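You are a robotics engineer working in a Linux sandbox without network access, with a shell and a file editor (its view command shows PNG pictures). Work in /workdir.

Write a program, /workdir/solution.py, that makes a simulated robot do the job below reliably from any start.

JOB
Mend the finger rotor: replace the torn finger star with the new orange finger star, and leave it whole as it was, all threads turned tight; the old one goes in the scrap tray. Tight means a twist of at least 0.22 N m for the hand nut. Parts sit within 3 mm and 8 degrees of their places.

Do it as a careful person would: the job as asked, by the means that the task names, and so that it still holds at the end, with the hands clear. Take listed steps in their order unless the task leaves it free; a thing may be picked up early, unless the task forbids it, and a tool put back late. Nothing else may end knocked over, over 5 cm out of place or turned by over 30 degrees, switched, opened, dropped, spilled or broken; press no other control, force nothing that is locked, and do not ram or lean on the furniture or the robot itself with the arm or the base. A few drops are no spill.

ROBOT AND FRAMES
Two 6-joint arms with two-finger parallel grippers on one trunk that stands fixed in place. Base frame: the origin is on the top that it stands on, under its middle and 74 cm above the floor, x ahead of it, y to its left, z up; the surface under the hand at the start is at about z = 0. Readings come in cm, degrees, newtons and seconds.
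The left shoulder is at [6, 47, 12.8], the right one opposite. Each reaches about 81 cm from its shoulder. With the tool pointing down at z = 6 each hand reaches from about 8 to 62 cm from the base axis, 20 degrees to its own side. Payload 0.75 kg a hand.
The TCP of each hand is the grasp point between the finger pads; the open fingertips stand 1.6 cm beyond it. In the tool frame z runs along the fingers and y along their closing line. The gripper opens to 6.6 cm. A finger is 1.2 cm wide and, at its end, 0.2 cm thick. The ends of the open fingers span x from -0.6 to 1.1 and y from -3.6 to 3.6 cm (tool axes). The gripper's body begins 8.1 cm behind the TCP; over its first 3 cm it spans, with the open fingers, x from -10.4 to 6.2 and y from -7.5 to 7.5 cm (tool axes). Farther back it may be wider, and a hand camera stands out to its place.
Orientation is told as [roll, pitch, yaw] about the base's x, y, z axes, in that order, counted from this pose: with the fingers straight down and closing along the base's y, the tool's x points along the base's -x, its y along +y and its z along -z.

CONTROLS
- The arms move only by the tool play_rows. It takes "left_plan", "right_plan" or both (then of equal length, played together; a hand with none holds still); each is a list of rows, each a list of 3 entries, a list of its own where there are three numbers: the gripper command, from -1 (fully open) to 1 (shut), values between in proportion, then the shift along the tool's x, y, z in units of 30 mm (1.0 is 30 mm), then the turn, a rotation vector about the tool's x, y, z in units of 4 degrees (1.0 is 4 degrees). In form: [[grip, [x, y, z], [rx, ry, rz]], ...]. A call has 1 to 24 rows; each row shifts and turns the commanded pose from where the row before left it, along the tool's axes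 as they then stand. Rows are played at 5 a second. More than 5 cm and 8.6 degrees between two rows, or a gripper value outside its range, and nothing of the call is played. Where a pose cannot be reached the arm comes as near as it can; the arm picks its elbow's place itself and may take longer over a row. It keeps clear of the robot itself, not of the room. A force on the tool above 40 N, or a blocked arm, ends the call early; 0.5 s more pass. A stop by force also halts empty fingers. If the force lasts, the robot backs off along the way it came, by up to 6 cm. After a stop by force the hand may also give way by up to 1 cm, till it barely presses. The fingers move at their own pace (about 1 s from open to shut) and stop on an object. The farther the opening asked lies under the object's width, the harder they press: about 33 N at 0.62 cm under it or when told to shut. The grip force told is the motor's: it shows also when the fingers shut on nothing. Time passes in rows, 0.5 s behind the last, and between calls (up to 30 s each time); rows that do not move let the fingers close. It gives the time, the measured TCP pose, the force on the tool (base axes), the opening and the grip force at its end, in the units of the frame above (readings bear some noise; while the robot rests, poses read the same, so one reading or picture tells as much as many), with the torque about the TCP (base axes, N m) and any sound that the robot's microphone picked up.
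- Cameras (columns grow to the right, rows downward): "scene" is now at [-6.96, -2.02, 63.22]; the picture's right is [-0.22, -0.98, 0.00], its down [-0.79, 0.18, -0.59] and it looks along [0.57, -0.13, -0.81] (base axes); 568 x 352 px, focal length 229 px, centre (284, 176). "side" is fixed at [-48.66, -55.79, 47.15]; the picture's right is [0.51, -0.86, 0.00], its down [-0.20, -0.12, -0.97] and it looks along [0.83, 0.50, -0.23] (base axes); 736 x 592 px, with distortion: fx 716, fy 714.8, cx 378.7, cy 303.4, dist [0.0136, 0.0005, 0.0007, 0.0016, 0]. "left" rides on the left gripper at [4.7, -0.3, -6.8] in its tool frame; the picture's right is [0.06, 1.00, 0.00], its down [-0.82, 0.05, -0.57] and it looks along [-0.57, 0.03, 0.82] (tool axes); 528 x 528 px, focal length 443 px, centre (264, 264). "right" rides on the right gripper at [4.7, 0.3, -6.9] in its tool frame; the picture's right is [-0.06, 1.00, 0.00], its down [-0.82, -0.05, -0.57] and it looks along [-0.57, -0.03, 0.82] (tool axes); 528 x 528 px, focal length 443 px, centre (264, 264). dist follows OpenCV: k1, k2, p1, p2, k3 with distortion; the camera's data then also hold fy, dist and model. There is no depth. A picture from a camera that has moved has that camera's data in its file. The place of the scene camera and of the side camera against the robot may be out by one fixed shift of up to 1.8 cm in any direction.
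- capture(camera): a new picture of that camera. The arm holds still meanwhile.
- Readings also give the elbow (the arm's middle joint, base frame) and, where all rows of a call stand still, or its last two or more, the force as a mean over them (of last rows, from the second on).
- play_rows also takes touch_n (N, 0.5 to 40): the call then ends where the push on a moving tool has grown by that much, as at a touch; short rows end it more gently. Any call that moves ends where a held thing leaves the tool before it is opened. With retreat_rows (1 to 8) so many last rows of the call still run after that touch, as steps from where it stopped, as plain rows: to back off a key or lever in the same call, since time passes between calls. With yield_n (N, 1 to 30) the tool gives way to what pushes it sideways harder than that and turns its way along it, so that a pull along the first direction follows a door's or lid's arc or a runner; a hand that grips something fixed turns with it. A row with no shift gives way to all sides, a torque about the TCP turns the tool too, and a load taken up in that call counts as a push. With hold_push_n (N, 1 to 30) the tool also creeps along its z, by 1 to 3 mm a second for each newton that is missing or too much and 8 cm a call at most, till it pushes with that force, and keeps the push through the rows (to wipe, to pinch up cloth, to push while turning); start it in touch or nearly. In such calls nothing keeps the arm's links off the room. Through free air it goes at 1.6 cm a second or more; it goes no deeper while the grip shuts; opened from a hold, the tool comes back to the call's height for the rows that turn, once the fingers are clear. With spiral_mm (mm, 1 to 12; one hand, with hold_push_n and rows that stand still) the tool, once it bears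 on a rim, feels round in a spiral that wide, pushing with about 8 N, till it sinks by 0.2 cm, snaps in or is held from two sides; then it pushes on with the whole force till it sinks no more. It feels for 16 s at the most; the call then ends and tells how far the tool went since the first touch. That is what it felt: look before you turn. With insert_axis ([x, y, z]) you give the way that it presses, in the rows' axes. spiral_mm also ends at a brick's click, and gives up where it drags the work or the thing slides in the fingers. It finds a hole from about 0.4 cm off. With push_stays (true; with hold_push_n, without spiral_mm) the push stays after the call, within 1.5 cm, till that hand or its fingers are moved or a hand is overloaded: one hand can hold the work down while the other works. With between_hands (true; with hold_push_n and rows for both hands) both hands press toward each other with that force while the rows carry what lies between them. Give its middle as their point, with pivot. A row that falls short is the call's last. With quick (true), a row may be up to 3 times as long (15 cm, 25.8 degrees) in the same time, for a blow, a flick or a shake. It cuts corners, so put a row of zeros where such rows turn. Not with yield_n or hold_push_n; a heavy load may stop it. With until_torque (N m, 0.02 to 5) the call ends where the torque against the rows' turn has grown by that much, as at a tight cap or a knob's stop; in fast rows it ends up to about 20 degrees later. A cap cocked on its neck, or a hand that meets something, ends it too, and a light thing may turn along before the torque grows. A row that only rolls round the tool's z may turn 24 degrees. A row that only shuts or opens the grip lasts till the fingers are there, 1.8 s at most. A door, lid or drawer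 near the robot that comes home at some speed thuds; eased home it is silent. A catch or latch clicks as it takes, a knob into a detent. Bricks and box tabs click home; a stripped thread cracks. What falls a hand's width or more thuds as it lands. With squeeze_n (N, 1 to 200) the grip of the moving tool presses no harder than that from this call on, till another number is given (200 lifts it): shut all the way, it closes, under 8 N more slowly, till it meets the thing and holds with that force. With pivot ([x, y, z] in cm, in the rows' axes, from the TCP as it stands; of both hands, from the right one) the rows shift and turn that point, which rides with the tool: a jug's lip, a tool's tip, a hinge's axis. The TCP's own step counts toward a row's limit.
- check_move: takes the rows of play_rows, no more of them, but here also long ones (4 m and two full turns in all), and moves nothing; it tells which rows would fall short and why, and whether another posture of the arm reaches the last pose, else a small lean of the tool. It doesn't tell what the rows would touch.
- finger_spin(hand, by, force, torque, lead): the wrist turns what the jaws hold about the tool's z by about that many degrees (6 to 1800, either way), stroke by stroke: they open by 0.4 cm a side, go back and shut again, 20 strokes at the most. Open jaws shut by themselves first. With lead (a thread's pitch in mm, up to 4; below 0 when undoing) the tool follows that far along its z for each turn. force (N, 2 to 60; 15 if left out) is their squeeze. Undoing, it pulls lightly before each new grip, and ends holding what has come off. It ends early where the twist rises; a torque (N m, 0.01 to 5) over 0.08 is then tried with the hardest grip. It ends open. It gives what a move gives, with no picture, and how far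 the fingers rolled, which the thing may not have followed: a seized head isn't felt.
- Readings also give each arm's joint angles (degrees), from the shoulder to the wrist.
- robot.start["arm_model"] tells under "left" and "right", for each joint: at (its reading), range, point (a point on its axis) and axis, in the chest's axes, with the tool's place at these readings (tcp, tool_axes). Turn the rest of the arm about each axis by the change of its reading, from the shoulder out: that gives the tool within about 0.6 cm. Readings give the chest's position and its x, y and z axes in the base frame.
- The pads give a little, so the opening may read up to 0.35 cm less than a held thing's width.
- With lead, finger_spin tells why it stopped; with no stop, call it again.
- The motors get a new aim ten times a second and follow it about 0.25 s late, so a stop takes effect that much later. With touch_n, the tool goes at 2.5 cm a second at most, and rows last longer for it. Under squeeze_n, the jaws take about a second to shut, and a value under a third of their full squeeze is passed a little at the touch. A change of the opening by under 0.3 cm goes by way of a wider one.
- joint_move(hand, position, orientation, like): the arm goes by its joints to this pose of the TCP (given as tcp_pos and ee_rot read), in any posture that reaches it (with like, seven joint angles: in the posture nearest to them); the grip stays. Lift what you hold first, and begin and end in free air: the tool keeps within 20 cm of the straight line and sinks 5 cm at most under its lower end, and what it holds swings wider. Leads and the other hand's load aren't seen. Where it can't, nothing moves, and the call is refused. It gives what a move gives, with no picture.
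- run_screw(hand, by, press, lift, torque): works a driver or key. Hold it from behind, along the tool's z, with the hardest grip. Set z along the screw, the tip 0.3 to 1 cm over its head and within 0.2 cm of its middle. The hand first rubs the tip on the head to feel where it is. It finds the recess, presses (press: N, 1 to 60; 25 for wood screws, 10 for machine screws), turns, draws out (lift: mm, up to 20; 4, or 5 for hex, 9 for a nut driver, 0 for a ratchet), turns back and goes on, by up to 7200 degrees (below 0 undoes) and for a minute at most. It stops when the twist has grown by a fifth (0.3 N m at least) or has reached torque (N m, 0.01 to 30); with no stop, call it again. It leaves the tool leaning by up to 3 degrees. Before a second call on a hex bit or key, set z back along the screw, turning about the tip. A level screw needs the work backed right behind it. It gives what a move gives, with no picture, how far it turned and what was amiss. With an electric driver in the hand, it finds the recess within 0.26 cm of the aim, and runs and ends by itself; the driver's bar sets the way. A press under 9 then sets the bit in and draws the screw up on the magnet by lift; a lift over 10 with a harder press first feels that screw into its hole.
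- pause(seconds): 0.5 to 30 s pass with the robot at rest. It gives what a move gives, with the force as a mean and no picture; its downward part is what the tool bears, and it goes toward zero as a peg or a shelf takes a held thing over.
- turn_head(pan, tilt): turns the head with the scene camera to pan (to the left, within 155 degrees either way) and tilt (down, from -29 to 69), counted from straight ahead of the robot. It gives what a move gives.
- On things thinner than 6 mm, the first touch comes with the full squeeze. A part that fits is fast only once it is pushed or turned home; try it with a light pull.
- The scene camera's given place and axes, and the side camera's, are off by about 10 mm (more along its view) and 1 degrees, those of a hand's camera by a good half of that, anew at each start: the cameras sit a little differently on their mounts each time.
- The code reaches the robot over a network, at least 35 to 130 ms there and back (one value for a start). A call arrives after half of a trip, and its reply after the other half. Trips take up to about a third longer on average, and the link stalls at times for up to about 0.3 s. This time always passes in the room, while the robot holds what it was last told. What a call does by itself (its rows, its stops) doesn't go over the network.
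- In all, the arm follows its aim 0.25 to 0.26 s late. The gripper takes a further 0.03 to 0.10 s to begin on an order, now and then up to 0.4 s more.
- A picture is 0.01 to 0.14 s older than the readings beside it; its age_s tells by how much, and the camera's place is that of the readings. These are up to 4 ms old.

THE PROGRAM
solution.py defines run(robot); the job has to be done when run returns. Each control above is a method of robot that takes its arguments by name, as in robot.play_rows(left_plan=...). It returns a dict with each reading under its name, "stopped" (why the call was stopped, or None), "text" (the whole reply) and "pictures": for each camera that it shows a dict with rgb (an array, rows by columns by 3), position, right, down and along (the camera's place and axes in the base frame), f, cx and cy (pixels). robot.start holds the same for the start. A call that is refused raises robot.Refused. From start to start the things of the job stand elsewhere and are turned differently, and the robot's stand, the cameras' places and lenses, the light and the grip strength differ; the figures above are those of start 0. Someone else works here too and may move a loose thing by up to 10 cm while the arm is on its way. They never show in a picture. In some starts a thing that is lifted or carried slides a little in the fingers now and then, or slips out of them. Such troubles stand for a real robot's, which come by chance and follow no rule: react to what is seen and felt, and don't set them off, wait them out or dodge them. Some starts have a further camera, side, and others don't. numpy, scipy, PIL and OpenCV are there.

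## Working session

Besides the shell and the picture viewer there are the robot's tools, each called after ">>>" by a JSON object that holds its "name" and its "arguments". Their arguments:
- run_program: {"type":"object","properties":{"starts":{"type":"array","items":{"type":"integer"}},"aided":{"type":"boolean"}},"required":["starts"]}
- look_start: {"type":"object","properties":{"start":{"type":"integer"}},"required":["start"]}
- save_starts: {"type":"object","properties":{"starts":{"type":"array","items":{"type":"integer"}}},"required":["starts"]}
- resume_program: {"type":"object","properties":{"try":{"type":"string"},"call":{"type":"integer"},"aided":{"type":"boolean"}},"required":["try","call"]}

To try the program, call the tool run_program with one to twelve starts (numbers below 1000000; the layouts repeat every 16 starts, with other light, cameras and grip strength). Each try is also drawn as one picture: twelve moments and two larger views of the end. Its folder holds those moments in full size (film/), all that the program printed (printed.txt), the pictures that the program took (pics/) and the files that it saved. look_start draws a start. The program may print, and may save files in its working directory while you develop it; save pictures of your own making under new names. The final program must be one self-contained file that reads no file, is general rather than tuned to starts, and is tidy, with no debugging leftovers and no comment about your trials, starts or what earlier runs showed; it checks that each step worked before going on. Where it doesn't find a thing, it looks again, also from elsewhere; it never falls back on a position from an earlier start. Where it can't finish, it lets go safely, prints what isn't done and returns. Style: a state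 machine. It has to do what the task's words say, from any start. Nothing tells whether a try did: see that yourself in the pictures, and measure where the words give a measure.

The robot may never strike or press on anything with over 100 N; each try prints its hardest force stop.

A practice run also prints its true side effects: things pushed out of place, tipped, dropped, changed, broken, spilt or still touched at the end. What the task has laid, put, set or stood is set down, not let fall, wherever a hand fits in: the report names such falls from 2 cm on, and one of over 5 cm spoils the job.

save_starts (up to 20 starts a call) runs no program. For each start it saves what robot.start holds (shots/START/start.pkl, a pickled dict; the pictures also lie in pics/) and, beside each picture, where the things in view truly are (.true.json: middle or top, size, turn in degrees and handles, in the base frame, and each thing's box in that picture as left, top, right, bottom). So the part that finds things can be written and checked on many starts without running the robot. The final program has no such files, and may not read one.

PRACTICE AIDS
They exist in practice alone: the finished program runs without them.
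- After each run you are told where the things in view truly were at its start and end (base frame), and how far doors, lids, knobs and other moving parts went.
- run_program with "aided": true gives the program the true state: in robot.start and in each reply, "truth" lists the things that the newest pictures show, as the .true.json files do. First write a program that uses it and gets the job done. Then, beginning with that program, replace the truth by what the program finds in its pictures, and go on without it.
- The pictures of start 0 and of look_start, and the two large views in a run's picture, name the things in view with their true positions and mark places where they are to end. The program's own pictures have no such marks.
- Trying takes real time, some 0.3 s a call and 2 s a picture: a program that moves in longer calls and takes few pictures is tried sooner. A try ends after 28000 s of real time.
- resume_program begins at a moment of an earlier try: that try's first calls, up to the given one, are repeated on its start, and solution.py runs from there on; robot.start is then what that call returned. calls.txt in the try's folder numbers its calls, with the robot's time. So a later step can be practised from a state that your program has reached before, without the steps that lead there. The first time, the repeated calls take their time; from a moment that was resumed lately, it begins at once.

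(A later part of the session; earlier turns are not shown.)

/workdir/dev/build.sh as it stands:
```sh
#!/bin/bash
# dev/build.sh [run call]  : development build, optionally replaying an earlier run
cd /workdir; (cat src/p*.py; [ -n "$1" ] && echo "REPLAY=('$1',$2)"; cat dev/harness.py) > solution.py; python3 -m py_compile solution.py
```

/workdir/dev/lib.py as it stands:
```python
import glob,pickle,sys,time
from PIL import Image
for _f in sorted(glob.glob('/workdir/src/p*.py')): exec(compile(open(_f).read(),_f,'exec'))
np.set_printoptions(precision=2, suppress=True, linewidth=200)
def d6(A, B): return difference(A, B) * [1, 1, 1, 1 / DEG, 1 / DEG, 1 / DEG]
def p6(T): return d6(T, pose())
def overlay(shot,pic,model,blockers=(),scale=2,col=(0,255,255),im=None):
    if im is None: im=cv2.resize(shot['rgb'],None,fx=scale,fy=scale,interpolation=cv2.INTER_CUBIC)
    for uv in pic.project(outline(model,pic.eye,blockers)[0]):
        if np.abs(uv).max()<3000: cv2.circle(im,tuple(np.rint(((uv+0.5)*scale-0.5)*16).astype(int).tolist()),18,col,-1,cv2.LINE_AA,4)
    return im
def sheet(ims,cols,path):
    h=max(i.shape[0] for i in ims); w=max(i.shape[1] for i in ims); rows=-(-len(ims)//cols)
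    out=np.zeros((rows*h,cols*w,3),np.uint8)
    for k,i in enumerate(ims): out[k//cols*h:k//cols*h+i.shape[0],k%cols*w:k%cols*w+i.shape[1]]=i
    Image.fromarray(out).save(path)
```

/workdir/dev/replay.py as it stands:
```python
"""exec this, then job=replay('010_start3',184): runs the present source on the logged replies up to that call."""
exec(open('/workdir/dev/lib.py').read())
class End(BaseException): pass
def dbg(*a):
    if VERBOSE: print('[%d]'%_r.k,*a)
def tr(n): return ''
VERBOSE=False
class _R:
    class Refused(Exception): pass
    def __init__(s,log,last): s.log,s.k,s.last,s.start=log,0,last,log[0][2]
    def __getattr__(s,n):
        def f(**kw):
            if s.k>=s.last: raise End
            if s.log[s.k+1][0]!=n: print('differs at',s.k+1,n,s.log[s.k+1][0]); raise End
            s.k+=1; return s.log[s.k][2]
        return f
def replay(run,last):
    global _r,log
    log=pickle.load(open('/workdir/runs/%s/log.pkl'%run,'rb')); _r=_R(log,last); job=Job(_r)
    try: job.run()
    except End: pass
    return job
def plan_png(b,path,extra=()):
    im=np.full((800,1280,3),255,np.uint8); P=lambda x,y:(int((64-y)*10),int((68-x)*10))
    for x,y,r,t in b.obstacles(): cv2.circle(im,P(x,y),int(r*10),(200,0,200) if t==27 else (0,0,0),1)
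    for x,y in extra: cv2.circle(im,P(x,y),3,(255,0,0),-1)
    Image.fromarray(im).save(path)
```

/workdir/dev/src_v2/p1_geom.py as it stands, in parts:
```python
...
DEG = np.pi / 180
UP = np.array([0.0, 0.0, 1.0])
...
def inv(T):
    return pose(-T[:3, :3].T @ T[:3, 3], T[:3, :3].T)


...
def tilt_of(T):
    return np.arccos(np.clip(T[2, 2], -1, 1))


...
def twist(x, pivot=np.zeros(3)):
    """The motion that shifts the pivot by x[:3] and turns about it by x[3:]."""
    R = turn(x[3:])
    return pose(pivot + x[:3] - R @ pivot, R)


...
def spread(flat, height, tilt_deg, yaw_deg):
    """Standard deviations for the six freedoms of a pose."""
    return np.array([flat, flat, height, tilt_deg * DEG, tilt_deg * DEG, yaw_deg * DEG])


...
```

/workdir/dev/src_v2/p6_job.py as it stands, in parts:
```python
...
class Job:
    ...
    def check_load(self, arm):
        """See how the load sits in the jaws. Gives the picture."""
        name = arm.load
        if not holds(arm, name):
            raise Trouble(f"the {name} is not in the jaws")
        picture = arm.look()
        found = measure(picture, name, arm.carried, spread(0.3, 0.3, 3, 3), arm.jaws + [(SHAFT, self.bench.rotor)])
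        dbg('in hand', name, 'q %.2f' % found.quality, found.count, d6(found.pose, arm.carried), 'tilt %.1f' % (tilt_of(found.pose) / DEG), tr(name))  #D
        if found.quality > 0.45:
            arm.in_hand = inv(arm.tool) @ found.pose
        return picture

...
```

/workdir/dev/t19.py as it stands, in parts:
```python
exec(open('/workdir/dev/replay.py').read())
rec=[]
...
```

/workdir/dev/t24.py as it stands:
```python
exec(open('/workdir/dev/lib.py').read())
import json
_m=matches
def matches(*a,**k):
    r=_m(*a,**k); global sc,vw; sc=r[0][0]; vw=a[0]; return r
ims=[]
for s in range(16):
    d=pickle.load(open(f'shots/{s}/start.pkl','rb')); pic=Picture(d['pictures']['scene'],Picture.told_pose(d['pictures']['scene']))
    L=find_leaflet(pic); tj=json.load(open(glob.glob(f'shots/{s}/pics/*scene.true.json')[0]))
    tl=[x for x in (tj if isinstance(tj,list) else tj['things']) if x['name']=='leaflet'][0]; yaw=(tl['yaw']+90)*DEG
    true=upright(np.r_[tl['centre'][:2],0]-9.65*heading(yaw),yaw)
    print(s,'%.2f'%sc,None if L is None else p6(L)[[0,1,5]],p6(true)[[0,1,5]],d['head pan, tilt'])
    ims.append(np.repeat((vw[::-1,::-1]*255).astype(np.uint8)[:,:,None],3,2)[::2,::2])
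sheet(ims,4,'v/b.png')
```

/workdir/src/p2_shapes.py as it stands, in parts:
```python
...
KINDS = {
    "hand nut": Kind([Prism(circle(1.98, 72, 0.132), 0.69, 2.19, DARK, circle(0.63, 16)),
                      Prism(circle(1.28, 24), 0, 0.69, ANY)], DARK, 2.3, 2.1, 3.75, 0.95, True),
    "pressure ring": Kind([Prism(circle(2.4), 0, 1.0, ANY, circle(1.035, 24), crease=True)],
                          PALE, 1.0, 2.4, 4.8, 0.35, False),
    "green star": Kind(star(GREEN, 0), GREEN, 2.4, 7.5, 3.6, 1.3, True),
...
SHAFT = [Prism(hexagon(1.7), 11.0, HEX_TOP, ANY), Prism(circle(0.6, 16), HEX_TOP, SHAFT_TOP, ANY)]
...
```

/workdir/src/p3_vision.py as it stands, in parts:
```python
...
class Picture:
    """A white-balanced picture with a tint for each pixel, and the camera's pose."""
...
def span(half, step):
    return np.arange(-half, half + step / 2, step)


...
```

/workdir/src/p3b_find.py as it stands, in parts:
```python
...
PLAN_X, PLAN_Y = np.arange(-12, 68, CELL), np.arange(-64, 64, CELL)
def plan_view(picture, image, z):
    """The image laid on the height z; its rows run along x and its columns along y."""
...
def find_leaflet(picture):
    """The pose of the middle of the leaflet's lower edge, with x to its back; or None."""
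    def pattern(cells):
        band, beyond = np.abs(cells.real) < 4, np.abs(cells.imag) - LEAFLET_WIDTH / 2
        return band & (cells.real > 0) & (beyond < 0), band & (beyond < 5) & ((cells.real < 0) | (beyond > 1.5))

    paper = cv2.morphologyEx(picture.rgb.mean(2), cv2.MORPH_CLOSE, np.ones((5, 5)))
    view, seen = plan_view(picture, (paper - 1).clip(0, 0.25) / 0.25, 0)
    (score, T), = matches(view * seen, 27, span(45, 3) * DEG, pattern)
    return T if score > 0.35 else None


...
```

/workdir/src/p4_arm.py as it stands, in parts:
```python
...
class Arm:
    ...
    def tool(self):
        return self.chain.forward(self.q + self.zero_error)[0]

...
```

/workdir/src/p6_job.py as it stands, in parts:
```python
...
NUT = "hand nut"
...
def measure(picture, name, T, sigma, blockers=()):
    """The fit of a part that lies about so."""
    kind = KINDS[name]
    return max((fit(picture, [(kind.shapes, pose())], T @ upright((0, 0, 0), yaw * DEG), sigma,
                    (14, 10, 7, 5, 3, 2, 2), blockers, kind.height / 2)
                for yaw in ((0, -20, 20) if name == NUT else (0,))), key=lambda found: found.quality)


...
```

View /workdir/v/b.png

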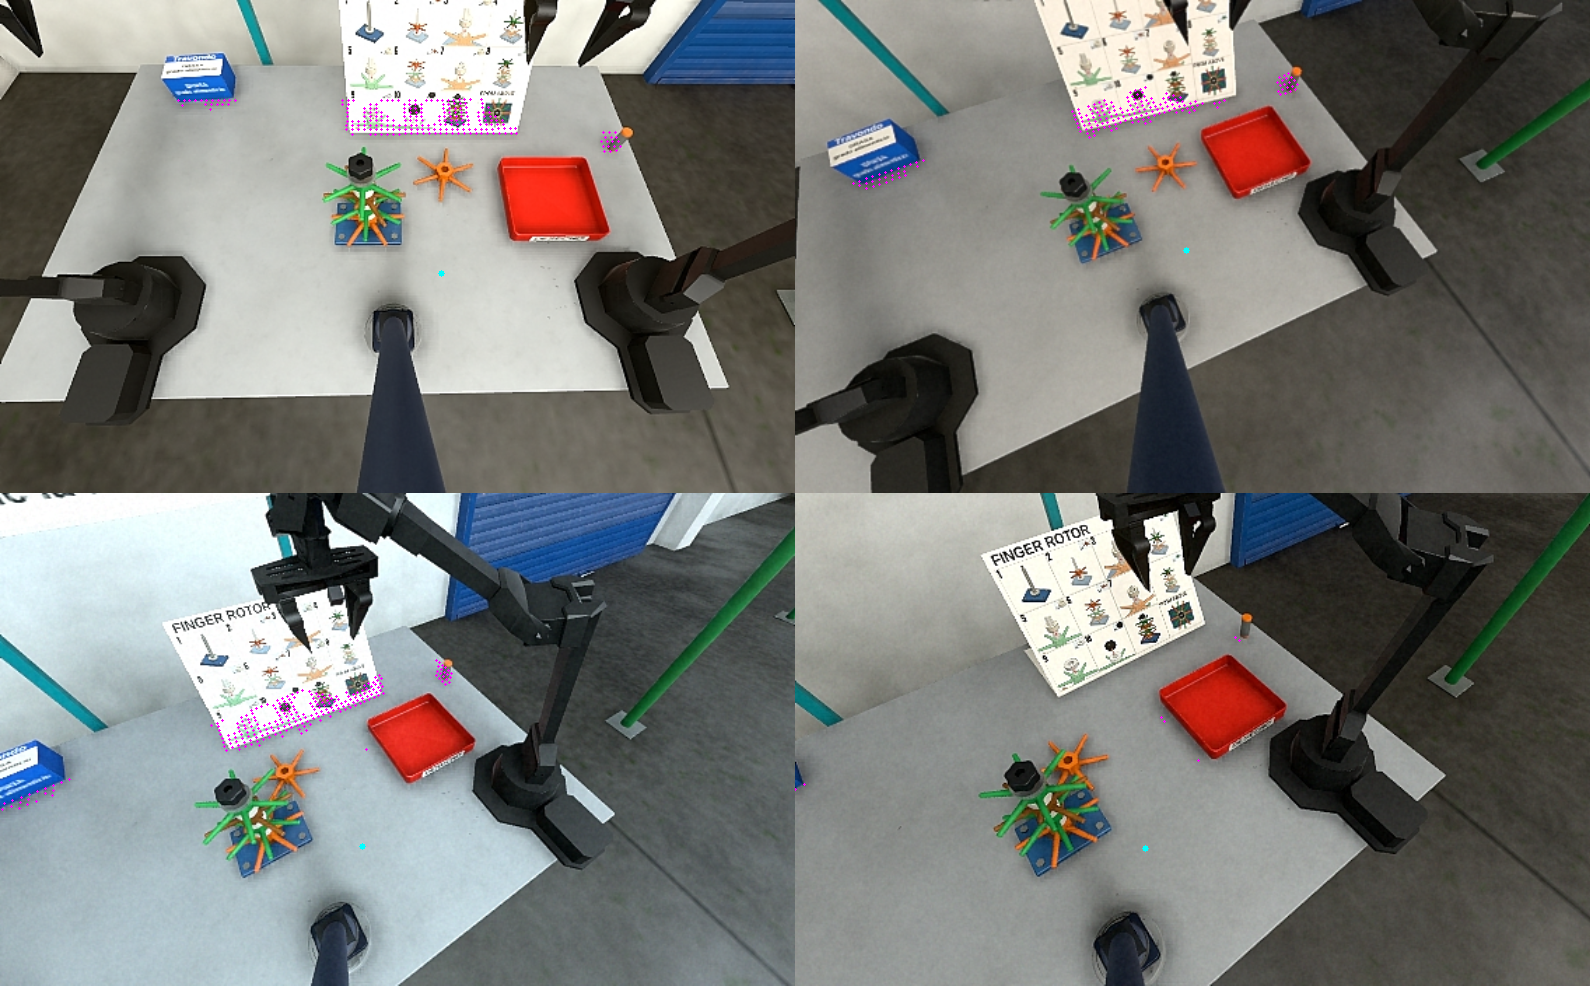

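```bash
cd /workdir; python3 - <<'EOF'
def sub(f,a,b):
    s=open(f).read(); assert s.count(a)==1,(f,a,s.count(a)); open(f,'w').write(s.replace(a,b))
sub('src/p3b_find.py','''    paper = cv2.morphologyEx(picture.rgb.mean(2), cv2.MORPH_CLOSE, np.ones((5, 5)))
    view, seen = plan_view(picture, (paper - 1).clip(0, 0.25) / 0.25, 0)
    (score, T), = matches(view * seen, 27, span(45, 3) * DEG, pattern)
''','''    view, seen = plan_view(picture, cv2.morphologyEx(picture.rgb.mean(2), cv2.MORPH_CLOSE, np.ones((5, 5))), 0)
    table = np.median(view[seen & (PLAN_X[:, None] > 0)])
    paper = (view / table - 1).clip(0, 0.25) / 0.25
    (score, T), = matches(paper * seen * (PLAN_X[:, None] > 20), 27, span(45, 3) * DEG, pattern)
''')
sub('dev/t24.py',"if x['name']=='leaflet'][0]; yaw","if x['name']=='leaflet']; tl=tl[0] if tl else dict(centre=[0,0,0],yaw=-90); yaw")
EOF
python3 dev/t24.py
```

```text
0 0.89 [ 49.4 -27.6  -9. ] [ 50.64 -28.76  -8.  ] [-12.6, 53.9]
1 0.85 [ 47.6 -25.6   9. ] [ 45.76 -25.31  12.  ] [-9.1, 58.1]
2 0.90 [ 46.6 -22.8   0. ] [ 43.15 -22.57   1.  ] [-28.6, 57.2]
3 0.91 [ 53.6 -34.2   0. ] [ 53.45 -33.37   1.  ] [-35.9, 55.4]
4 0.82 [ 46.4 -20.4 -12. ] [ 45.43 -19.16 -11.  ] [-7.9, 62.6]
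5 0.85 [ 53.2 -26.   15. ] [ 47.48 -25.2   15.  ] [-9.7, 52.9]
6 0.84 [ 54.4 -11.2  -3. ] [ 49.35 -10.8    0.  ] [-1.5, 64.2]
7 0.88 [ 47.8 -30.    0. ] [ 44.95 -28.9    0.  ] [-16.7, 53.4]
8 0.84 [ 48.2 -17.    3. ] [ 44.66 -14.04   2.  ] [-7.0, 53.1]
9 0.85 [ 47.8 -24.2  -6. ] [ 47.67 -22.33  -4.  ] [-24.0, 54.1]
10 0.88 [ 52.2 -31.2   0. ] [ 51.36 -30.84   2.  ] [-21.7, 55.6]
11 0.85 [ 48.8 -20.2  -6. ] [ 51.02 -19.42  -7.  ] [-23.7, 68.8]
12 0.89 [ 46.4 -23.   -3. ] [ 45.45 -22.13  -1.  ] [-21.2, 52.7]
13 0.88 [ 51.2 -27.4  -3. ] [-9.65  0.    0.  ] [-3.8, 62.9]
14 0.87 [ 47.2 -33.6   9. ] [ 46.54 -30.64   8.  ] [-27.3, 56.0]
15 0.84 [ 51.8 -14.6  -3. ] [ 49.46 -13.89  -3.  ] [-31.9, 52.5]
```

View /workdir/v/b.png

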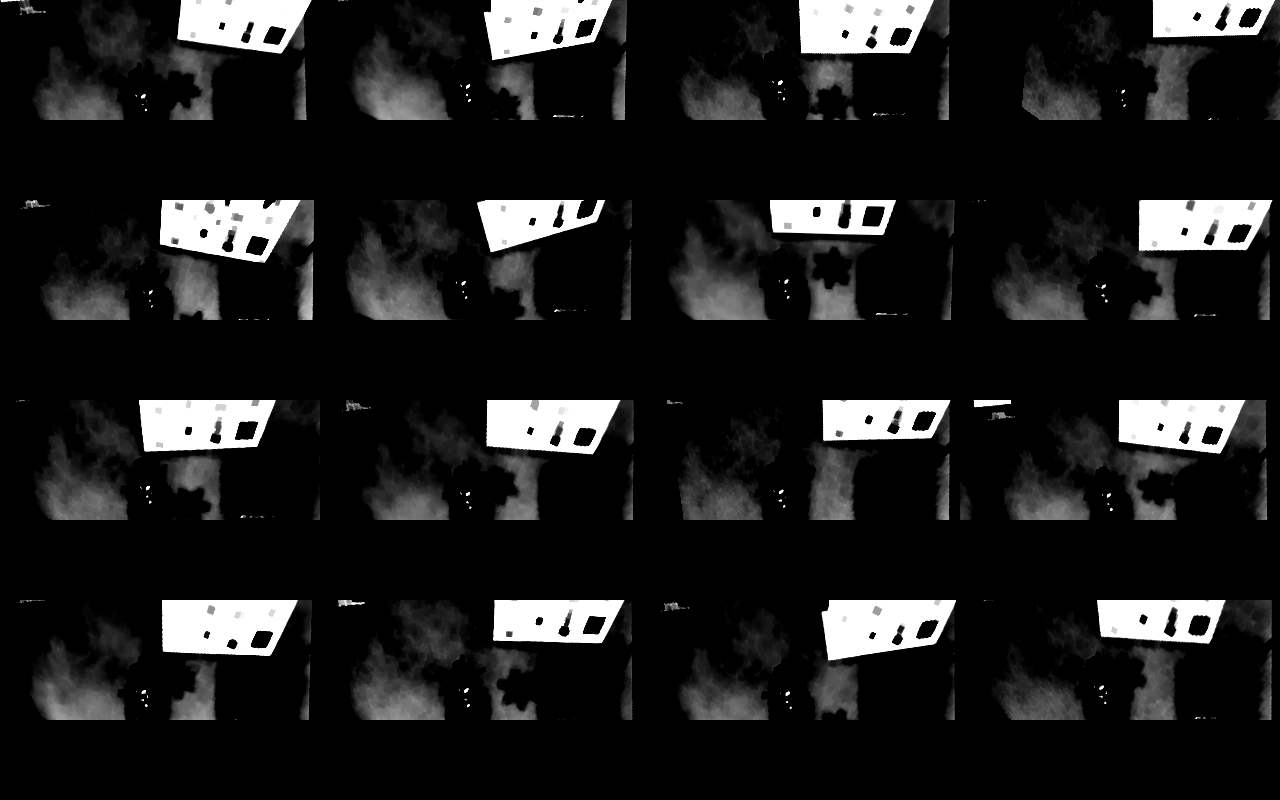

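```bash
cd /workdir; (python3 dev/t11.py 0 1 2 3 4 5 6 7 > /tmp/a.txt 2>&1 &  python3 dev/t11.py 8 9 10 11 12 13 14 15 > /tmp/b.txt 2>&1; wait); cat /tmp/a.txt /tmp/b.txt | cut -c1-300; grep -n -B3 -A3 'q 0.35' runs/013_start7/notes.txt | cut -c1-220
```

```text
0 new at 33,-9 | tor l>12,-10 | get tor [2.8, 2.4] | tor r>30,-35 | get new [-3.1, 2.7] | new r>12,-10 | get new [2.7, 2.6] | OK 5.9
1 new at 23,-9 | tor l>38,37 | get new [-1.5, 2.0] | new r>12,-10 | get new [2.5, 2.9] | get tor [2.8, -inf] | tor l>12,-10 | get tor [2.6, 1.8] | tor r>29,-35 | OK 11.5
2 new at 23,-14 | tor l>38,37 | get new [-inf, 2.9] | new r>12,-10 | get new [2.5, 2.9] | get tor [2.8, -inf] | tor l>12,-10 | get tor [2.6, 1.8] | tor r>30,-35 | OK 8.0
3 new at 35,-7 | tor l>10,10 | get tor [1.6, 1.3] | tor r>29,-40 | get new [-inf, -0.2] | new r>41,0 | get new [0.2, 0.3] | new l>35,37 | get new [2.9, -inf] | OK 14.3
4 new at 16,-12 | tor l>39,0 | get tor [2.6, 2.8] | tor r>30,-35 | get new [0.2, 2.9] | new r>12,-10 | get new [2.5, 2.9] | OK 7.7
5 new at 21,-10 | tor l>38,37 | get new [-1.1, 1.4] | new r>12,-10 | get new [2.7, 2.6] | get tor [3.0, -inf] | tor l>12,-10 | get tor [2.6, 1.8] | tor r>30,-35 | OK 9.8
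6 new at 37,-12 | tor l>11,-10 | get tor [2.1, 1.6] | tor r>29,-35 | get new [-inf, 2.9] | new r>12,-10 | get new [2.5, 2.9] | OK 8.0
7 new at 31,-9 | tor l>12,-10 | get tor [2.8, 2.4] | tor r>30,-35 | get new [-8.5, 2.5] | new r>12,-10 | get new [2.5, 2.9] | OK 8.8
8 new at 23,-10 | tor l>38,37 | get new [-4.0, 2.0] | new r>12,-10 | get new [2.7, 2.6] | get tor [3.0, -inf] | tor l>12,-10 | get tor [2.6, 1.8] | tor r>29,-35 | OK 10.1
9 new at 34,-7 | tor l>12,-10 | get tor [2.8, 2.4] | tor r>29,-35 | get new [-4.8, 1.6] | new r>12,-10 | get new [2.5, 2.9] | OK 6.5
10 new at 37,1 | tor l>12,-10 | get tor [2.8, 2.4] | tor r>30,-35 | get new [1.1, -0.3] | OK 9.0
11 new at 34,-14 | tor l>12,-10 | get tor [2.8, 2.4] | tor r>29,-35 | get new [-inf, 2.9] | new r>12,-10 | get new [2.5, 2.9] | OK 6.0
12 new at 36,-8 | tor l>12,-10 | get tor [2.8, 2.4] | tor r>29,-35 | get new [-0.7, 2.6] | new r>12,-10 | get new [2.5, 2.9] | OK 5.8
13 new at 32,-15 | tor l>12,-10 | get tor [2.8, 2.4] | tor r>29,-35 | get new [-inf, 2.9] | new r>12,-10 | get new [2.5, 2.9] | OK 6.6
14 new at 17,-13 | tor l>38,37 | get new [0.2, 3.0] | new r>12,-10 | get new [2.5, 2.9] | get tor [2.8, -inf] | tor l>12,-10 | get tor [2.6, 1.8] | tor r>29,-35 | OK 7.9
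15 new at 36,-3 | tor l>12,-10 | get tor [2.8, 2.4] | tor r>29,-35 | get new [-6.1, 2.2] | new r>12,-10 | get new [2.5, 2.9] | OK 6.3
92-[88]    .  l 13  t 164.1 [23.72, 5.21, 22.4] [-1.0, -0.3, 95.0] F [-1.8, 2.2, -5.8] T [-0.08, -0.1, 0.0] w 3.98 26.1  
93-[89]    .  l 3  t 165.3 [23.71, 5.28, 22.76] [-1.2, 0.0, 95.3] F [-0.2, -0.5, -5.4] T [-0.23, -0.04, 0.01] w 3.98 25.3  
94-[90]    .  l 3  t 166.4 [23.71, 5.21, 23.98] [-1.0, -0.3, 94.8] F [-6.2, 12.5, -8.1] T [-0.23, -0.14, 0.04] w 3.98 26.4  
95:[91] in hand hand nut q 0.35 34 [-0.08  0.56 -0.08  0.17  1.03 -4.25] tilt 0.5 [([23.4, 5.4, 22.5], 49.0, 12)]
96-[91] STATE deliver hand nut left
97-[91] STATE park hand nut left
98-[92]    .  l 17  t 171.1 [26.17, 22.3, 11.67] [0.7, 0.7, -11.6] F [6.2, -8.9, 0.3] T [0.27, 0.14, 0.0] w 3.98 25.8  
99-[93]    .  l 3  t 172.3 [25.87, 22.5, 6.83] [1.1, 0.8, -11.7] F [1.0, -1.4, 3.3] T [0.2, 0.22, 0.0] w 3.98 25.7  
100:[94] in hand hand nut q 0.35 33 [ 0.56 -0.06 -0.05  2.34 -0.48 -3.72] tilt 2.4 [([26.1, 22.3, 5.4], -56.0, 12)]
101-[95]    .  l 5  t 173.9 [25.95, 22.55, 3.03] [1.3, 1.0, -11.3] F [0.4, -1.7, 4.3] T [0.2, 0.17, 0.02] w 3.98 26.2  
102-[96]    .  l 3  t 175.1 [26.03, 22.37, 2.78] [0.8, 0.8, -11.3] F [0.5, -0.7, 12.7] T [0.3, 0.06, 0.02] w 3.98 26.2  
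103-[97]    .  l 1  t 177.3 [26.03, 22.37, 2.79] [0.8, 0.8, -11.3] F [-0.8, 1.5, -1.3] T [-0.21, -0.17, 0.05] w 5.77 0.0  
```

```bash
cd /workdir; cat > dev/t25.py <<'EOF'
src=open('/workdir/dev/lib.py').read().replace('/workdir/src/','/workdir/dev/src_v2/')
exec(open('/workdir/dev/replay.py').read().replace("open('/workdir/dev/lib.py').read()","src"))
ims=[]
for call in (91,94):
    job=replay('013_start7',call); arm=job.left; shot=log[call][2]['pictures']['left']; picture=Picture(shot,arm.tool@arm.mount)
    blockers=arm.jaws+[(SHAFT,job.bench.rotor)]; fits=[]
    for slide, swing in ((0, 0), (0.7, 0), (0, 12), (0, -12), (0, 24), (0, -24)):
        T = arm.tool @ twist(np.array([0, 0, slide, 0, swing * DEG, 0]), 1.2 * UP) @ arm.in_hand
        f=measure(picture, NUT, T, spread(0.3, 0.3, 3, 3), blockers); fits.append(f)
        print(call,slide,swing,'%.2f'%f.quality,f.count,d6(inv(arm.tool)@f.pose,arm.in_hand),'tilt %.1f'%(tilt_of(f.pose)/DEG))
    f=max(fits,key=lambda f:f.quality)
    im=overlay(shot,picture,[(KINDS[NUT].shapes,arm.carried)],blockers,1.5,(255,0,0)); ims.append(overlay(shot,picture,[(KINDS[NUT].shapes,f.pose)],blockers,1.5,(0,255,255),im))
sheet(ims,2,'v/b.png')
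EOF
python3 dev/t25.py
```

```text
91 0 0 0.35 34 [-0.57  0.04  0.07 -1.06 -0.2   4.24] tilt 0.5
91 0.7 0 0.10 9 [  0.06  -0.12   0.64   0.96   0.03 -19.36] tilt 1.4
91 0 12 0.46 40 [-0.07 -0.01 -0.36  2.58 10.75 15.08] tilt 11.0
91 0 -12 0.29 27 [ -0.72   0.03  -0.04  -1.26 -12.77   1.41] tilt 13.0
91 0 24 0.11 11 [ 0.75  0.12 -0.22 -3.21 22.48  0.  ] tilt 22.4
91 0 -24 0.26 22 [ -0.95   0.05  -0.15  -0.96 -23.47   3.56] tilt 23.7Traceback (most recent call last):
  File "/workdir/dev/t25.py", line 5, in <module>
    job=replay('013_start7',call); arm=job.left; shot=log[call][2]['pictures']['left']; picture=Picture(shot,arm.tool@arm.mount)
  File "<string>", line 20, in replay
  File "/workdir/dev/src_v2/p6_job.py", line 41, in run
    state = state()
  File "/workdir/dev/src_v2/p6_job.py", line 227, in survey
    found = find_rotor(self.overview(), self.bench.stack)
  File "/workdir/dev/src_v2/p3b_find.py", line 97, in find_rotor
    score = slide(view * seen, balanced(r < 7, (r > 10) & (r < 14))) * slide(green, (r < 8) / (r < 8).sum())
            ~~~~~^^^^^^^^^^^^^^^^^^^^^^^^^^^^^^^^^^^^^^^^^^^^^^^^^^^
TypeError: 'int' object is not callable
```

View /workdir/v/b.png

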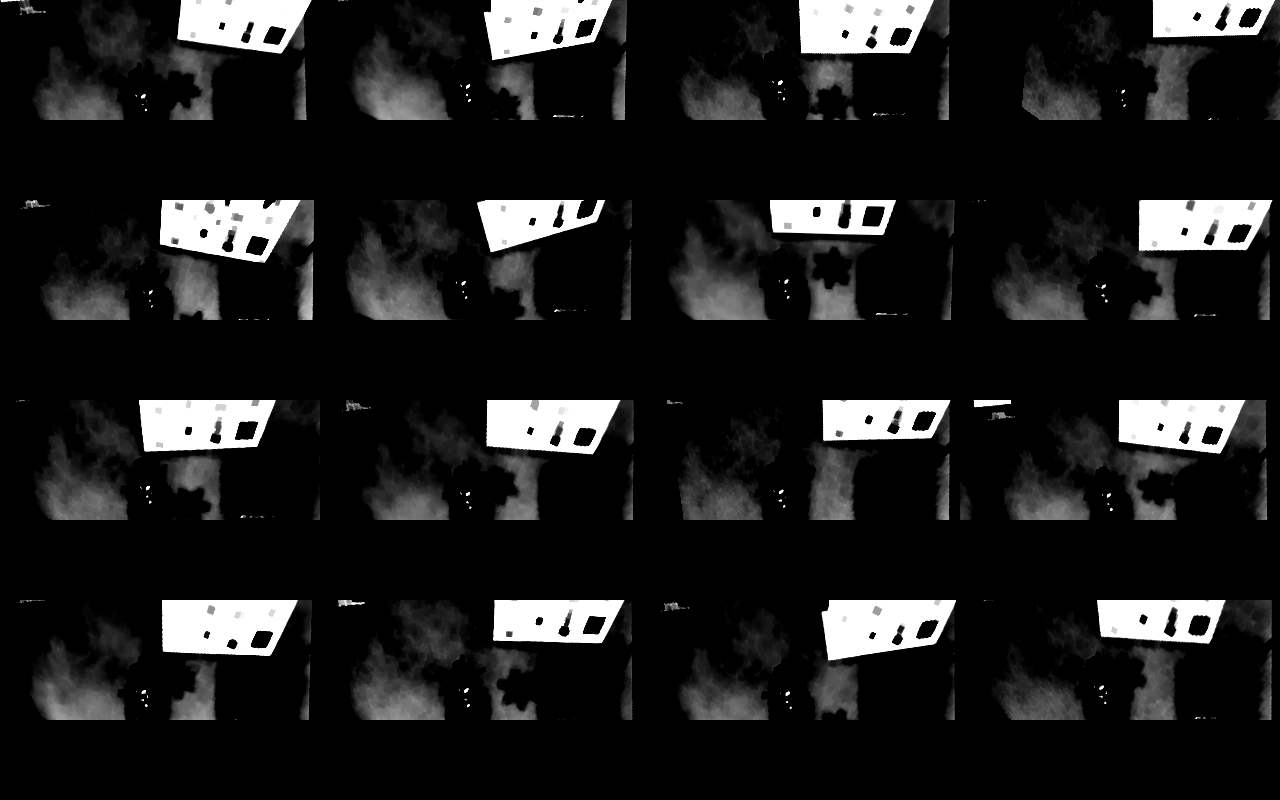

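```bash
cd /workdir; sed -i 's/for slide, swing/for sunk, swing/; s/\[0, 0, slide, 0/[0, 0, sunk, 0/; s/call,slide,swing/call,sunk,swing/' dev/t25.py src/p6_job.py; python3 dev/t25.py | tail -6
```

```text
94 0 0 0.35 33 [-0.56  0.06  0.04 -2.43  0.    3.69] tilt 2.4
94 0.7 0 0.11 10 [-0.16  0.02  0.61 -1.13 -0.19 19.41] tilt 1.0
94 0 12 0.76 67 [-0.19  0.02 -0.23  1.94 11.24 12.25] tilt 11.4
94 0 -12 0.27 25 [ -0.69   0.07  -0.09  -1.91 -12.71   1.03] tilt 12.9
94 0 24 0.30 30 [ 0.35  0.09 -0.47 -0.61 24.55  3.33] tilt 24.5
94 0 -24 0.20 17 [ -0.98   0.04  -0.14  -0.42 -23.27   3.25] tilt 23.3
```

View /workdir/v/b.png

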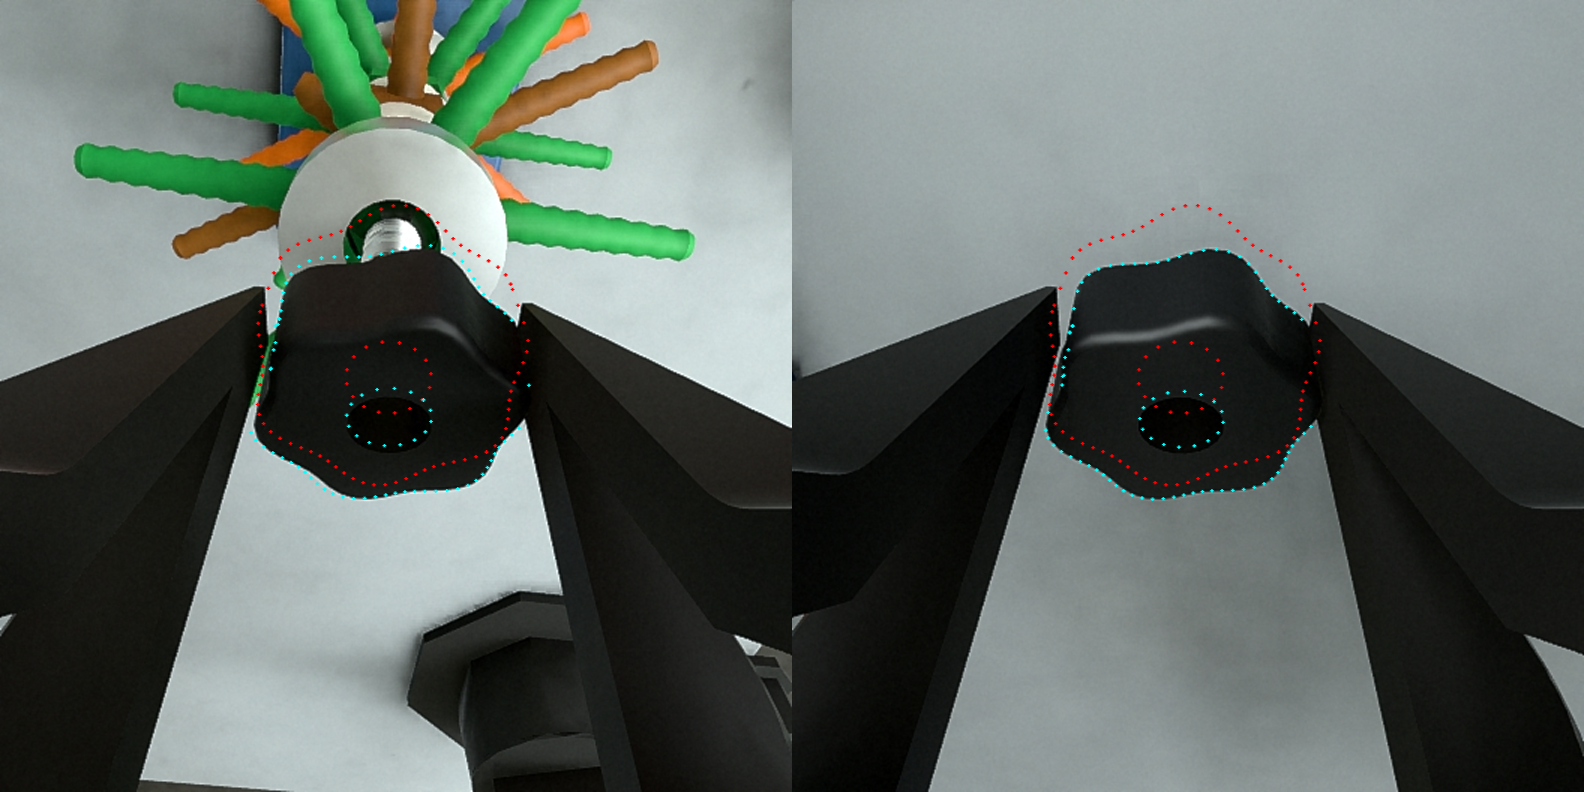

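```bash
cd /workdir; dev/build.sh; rm -rf dev/src_v3; cp -r src dev/src_v3
```

```text
(no output)
```

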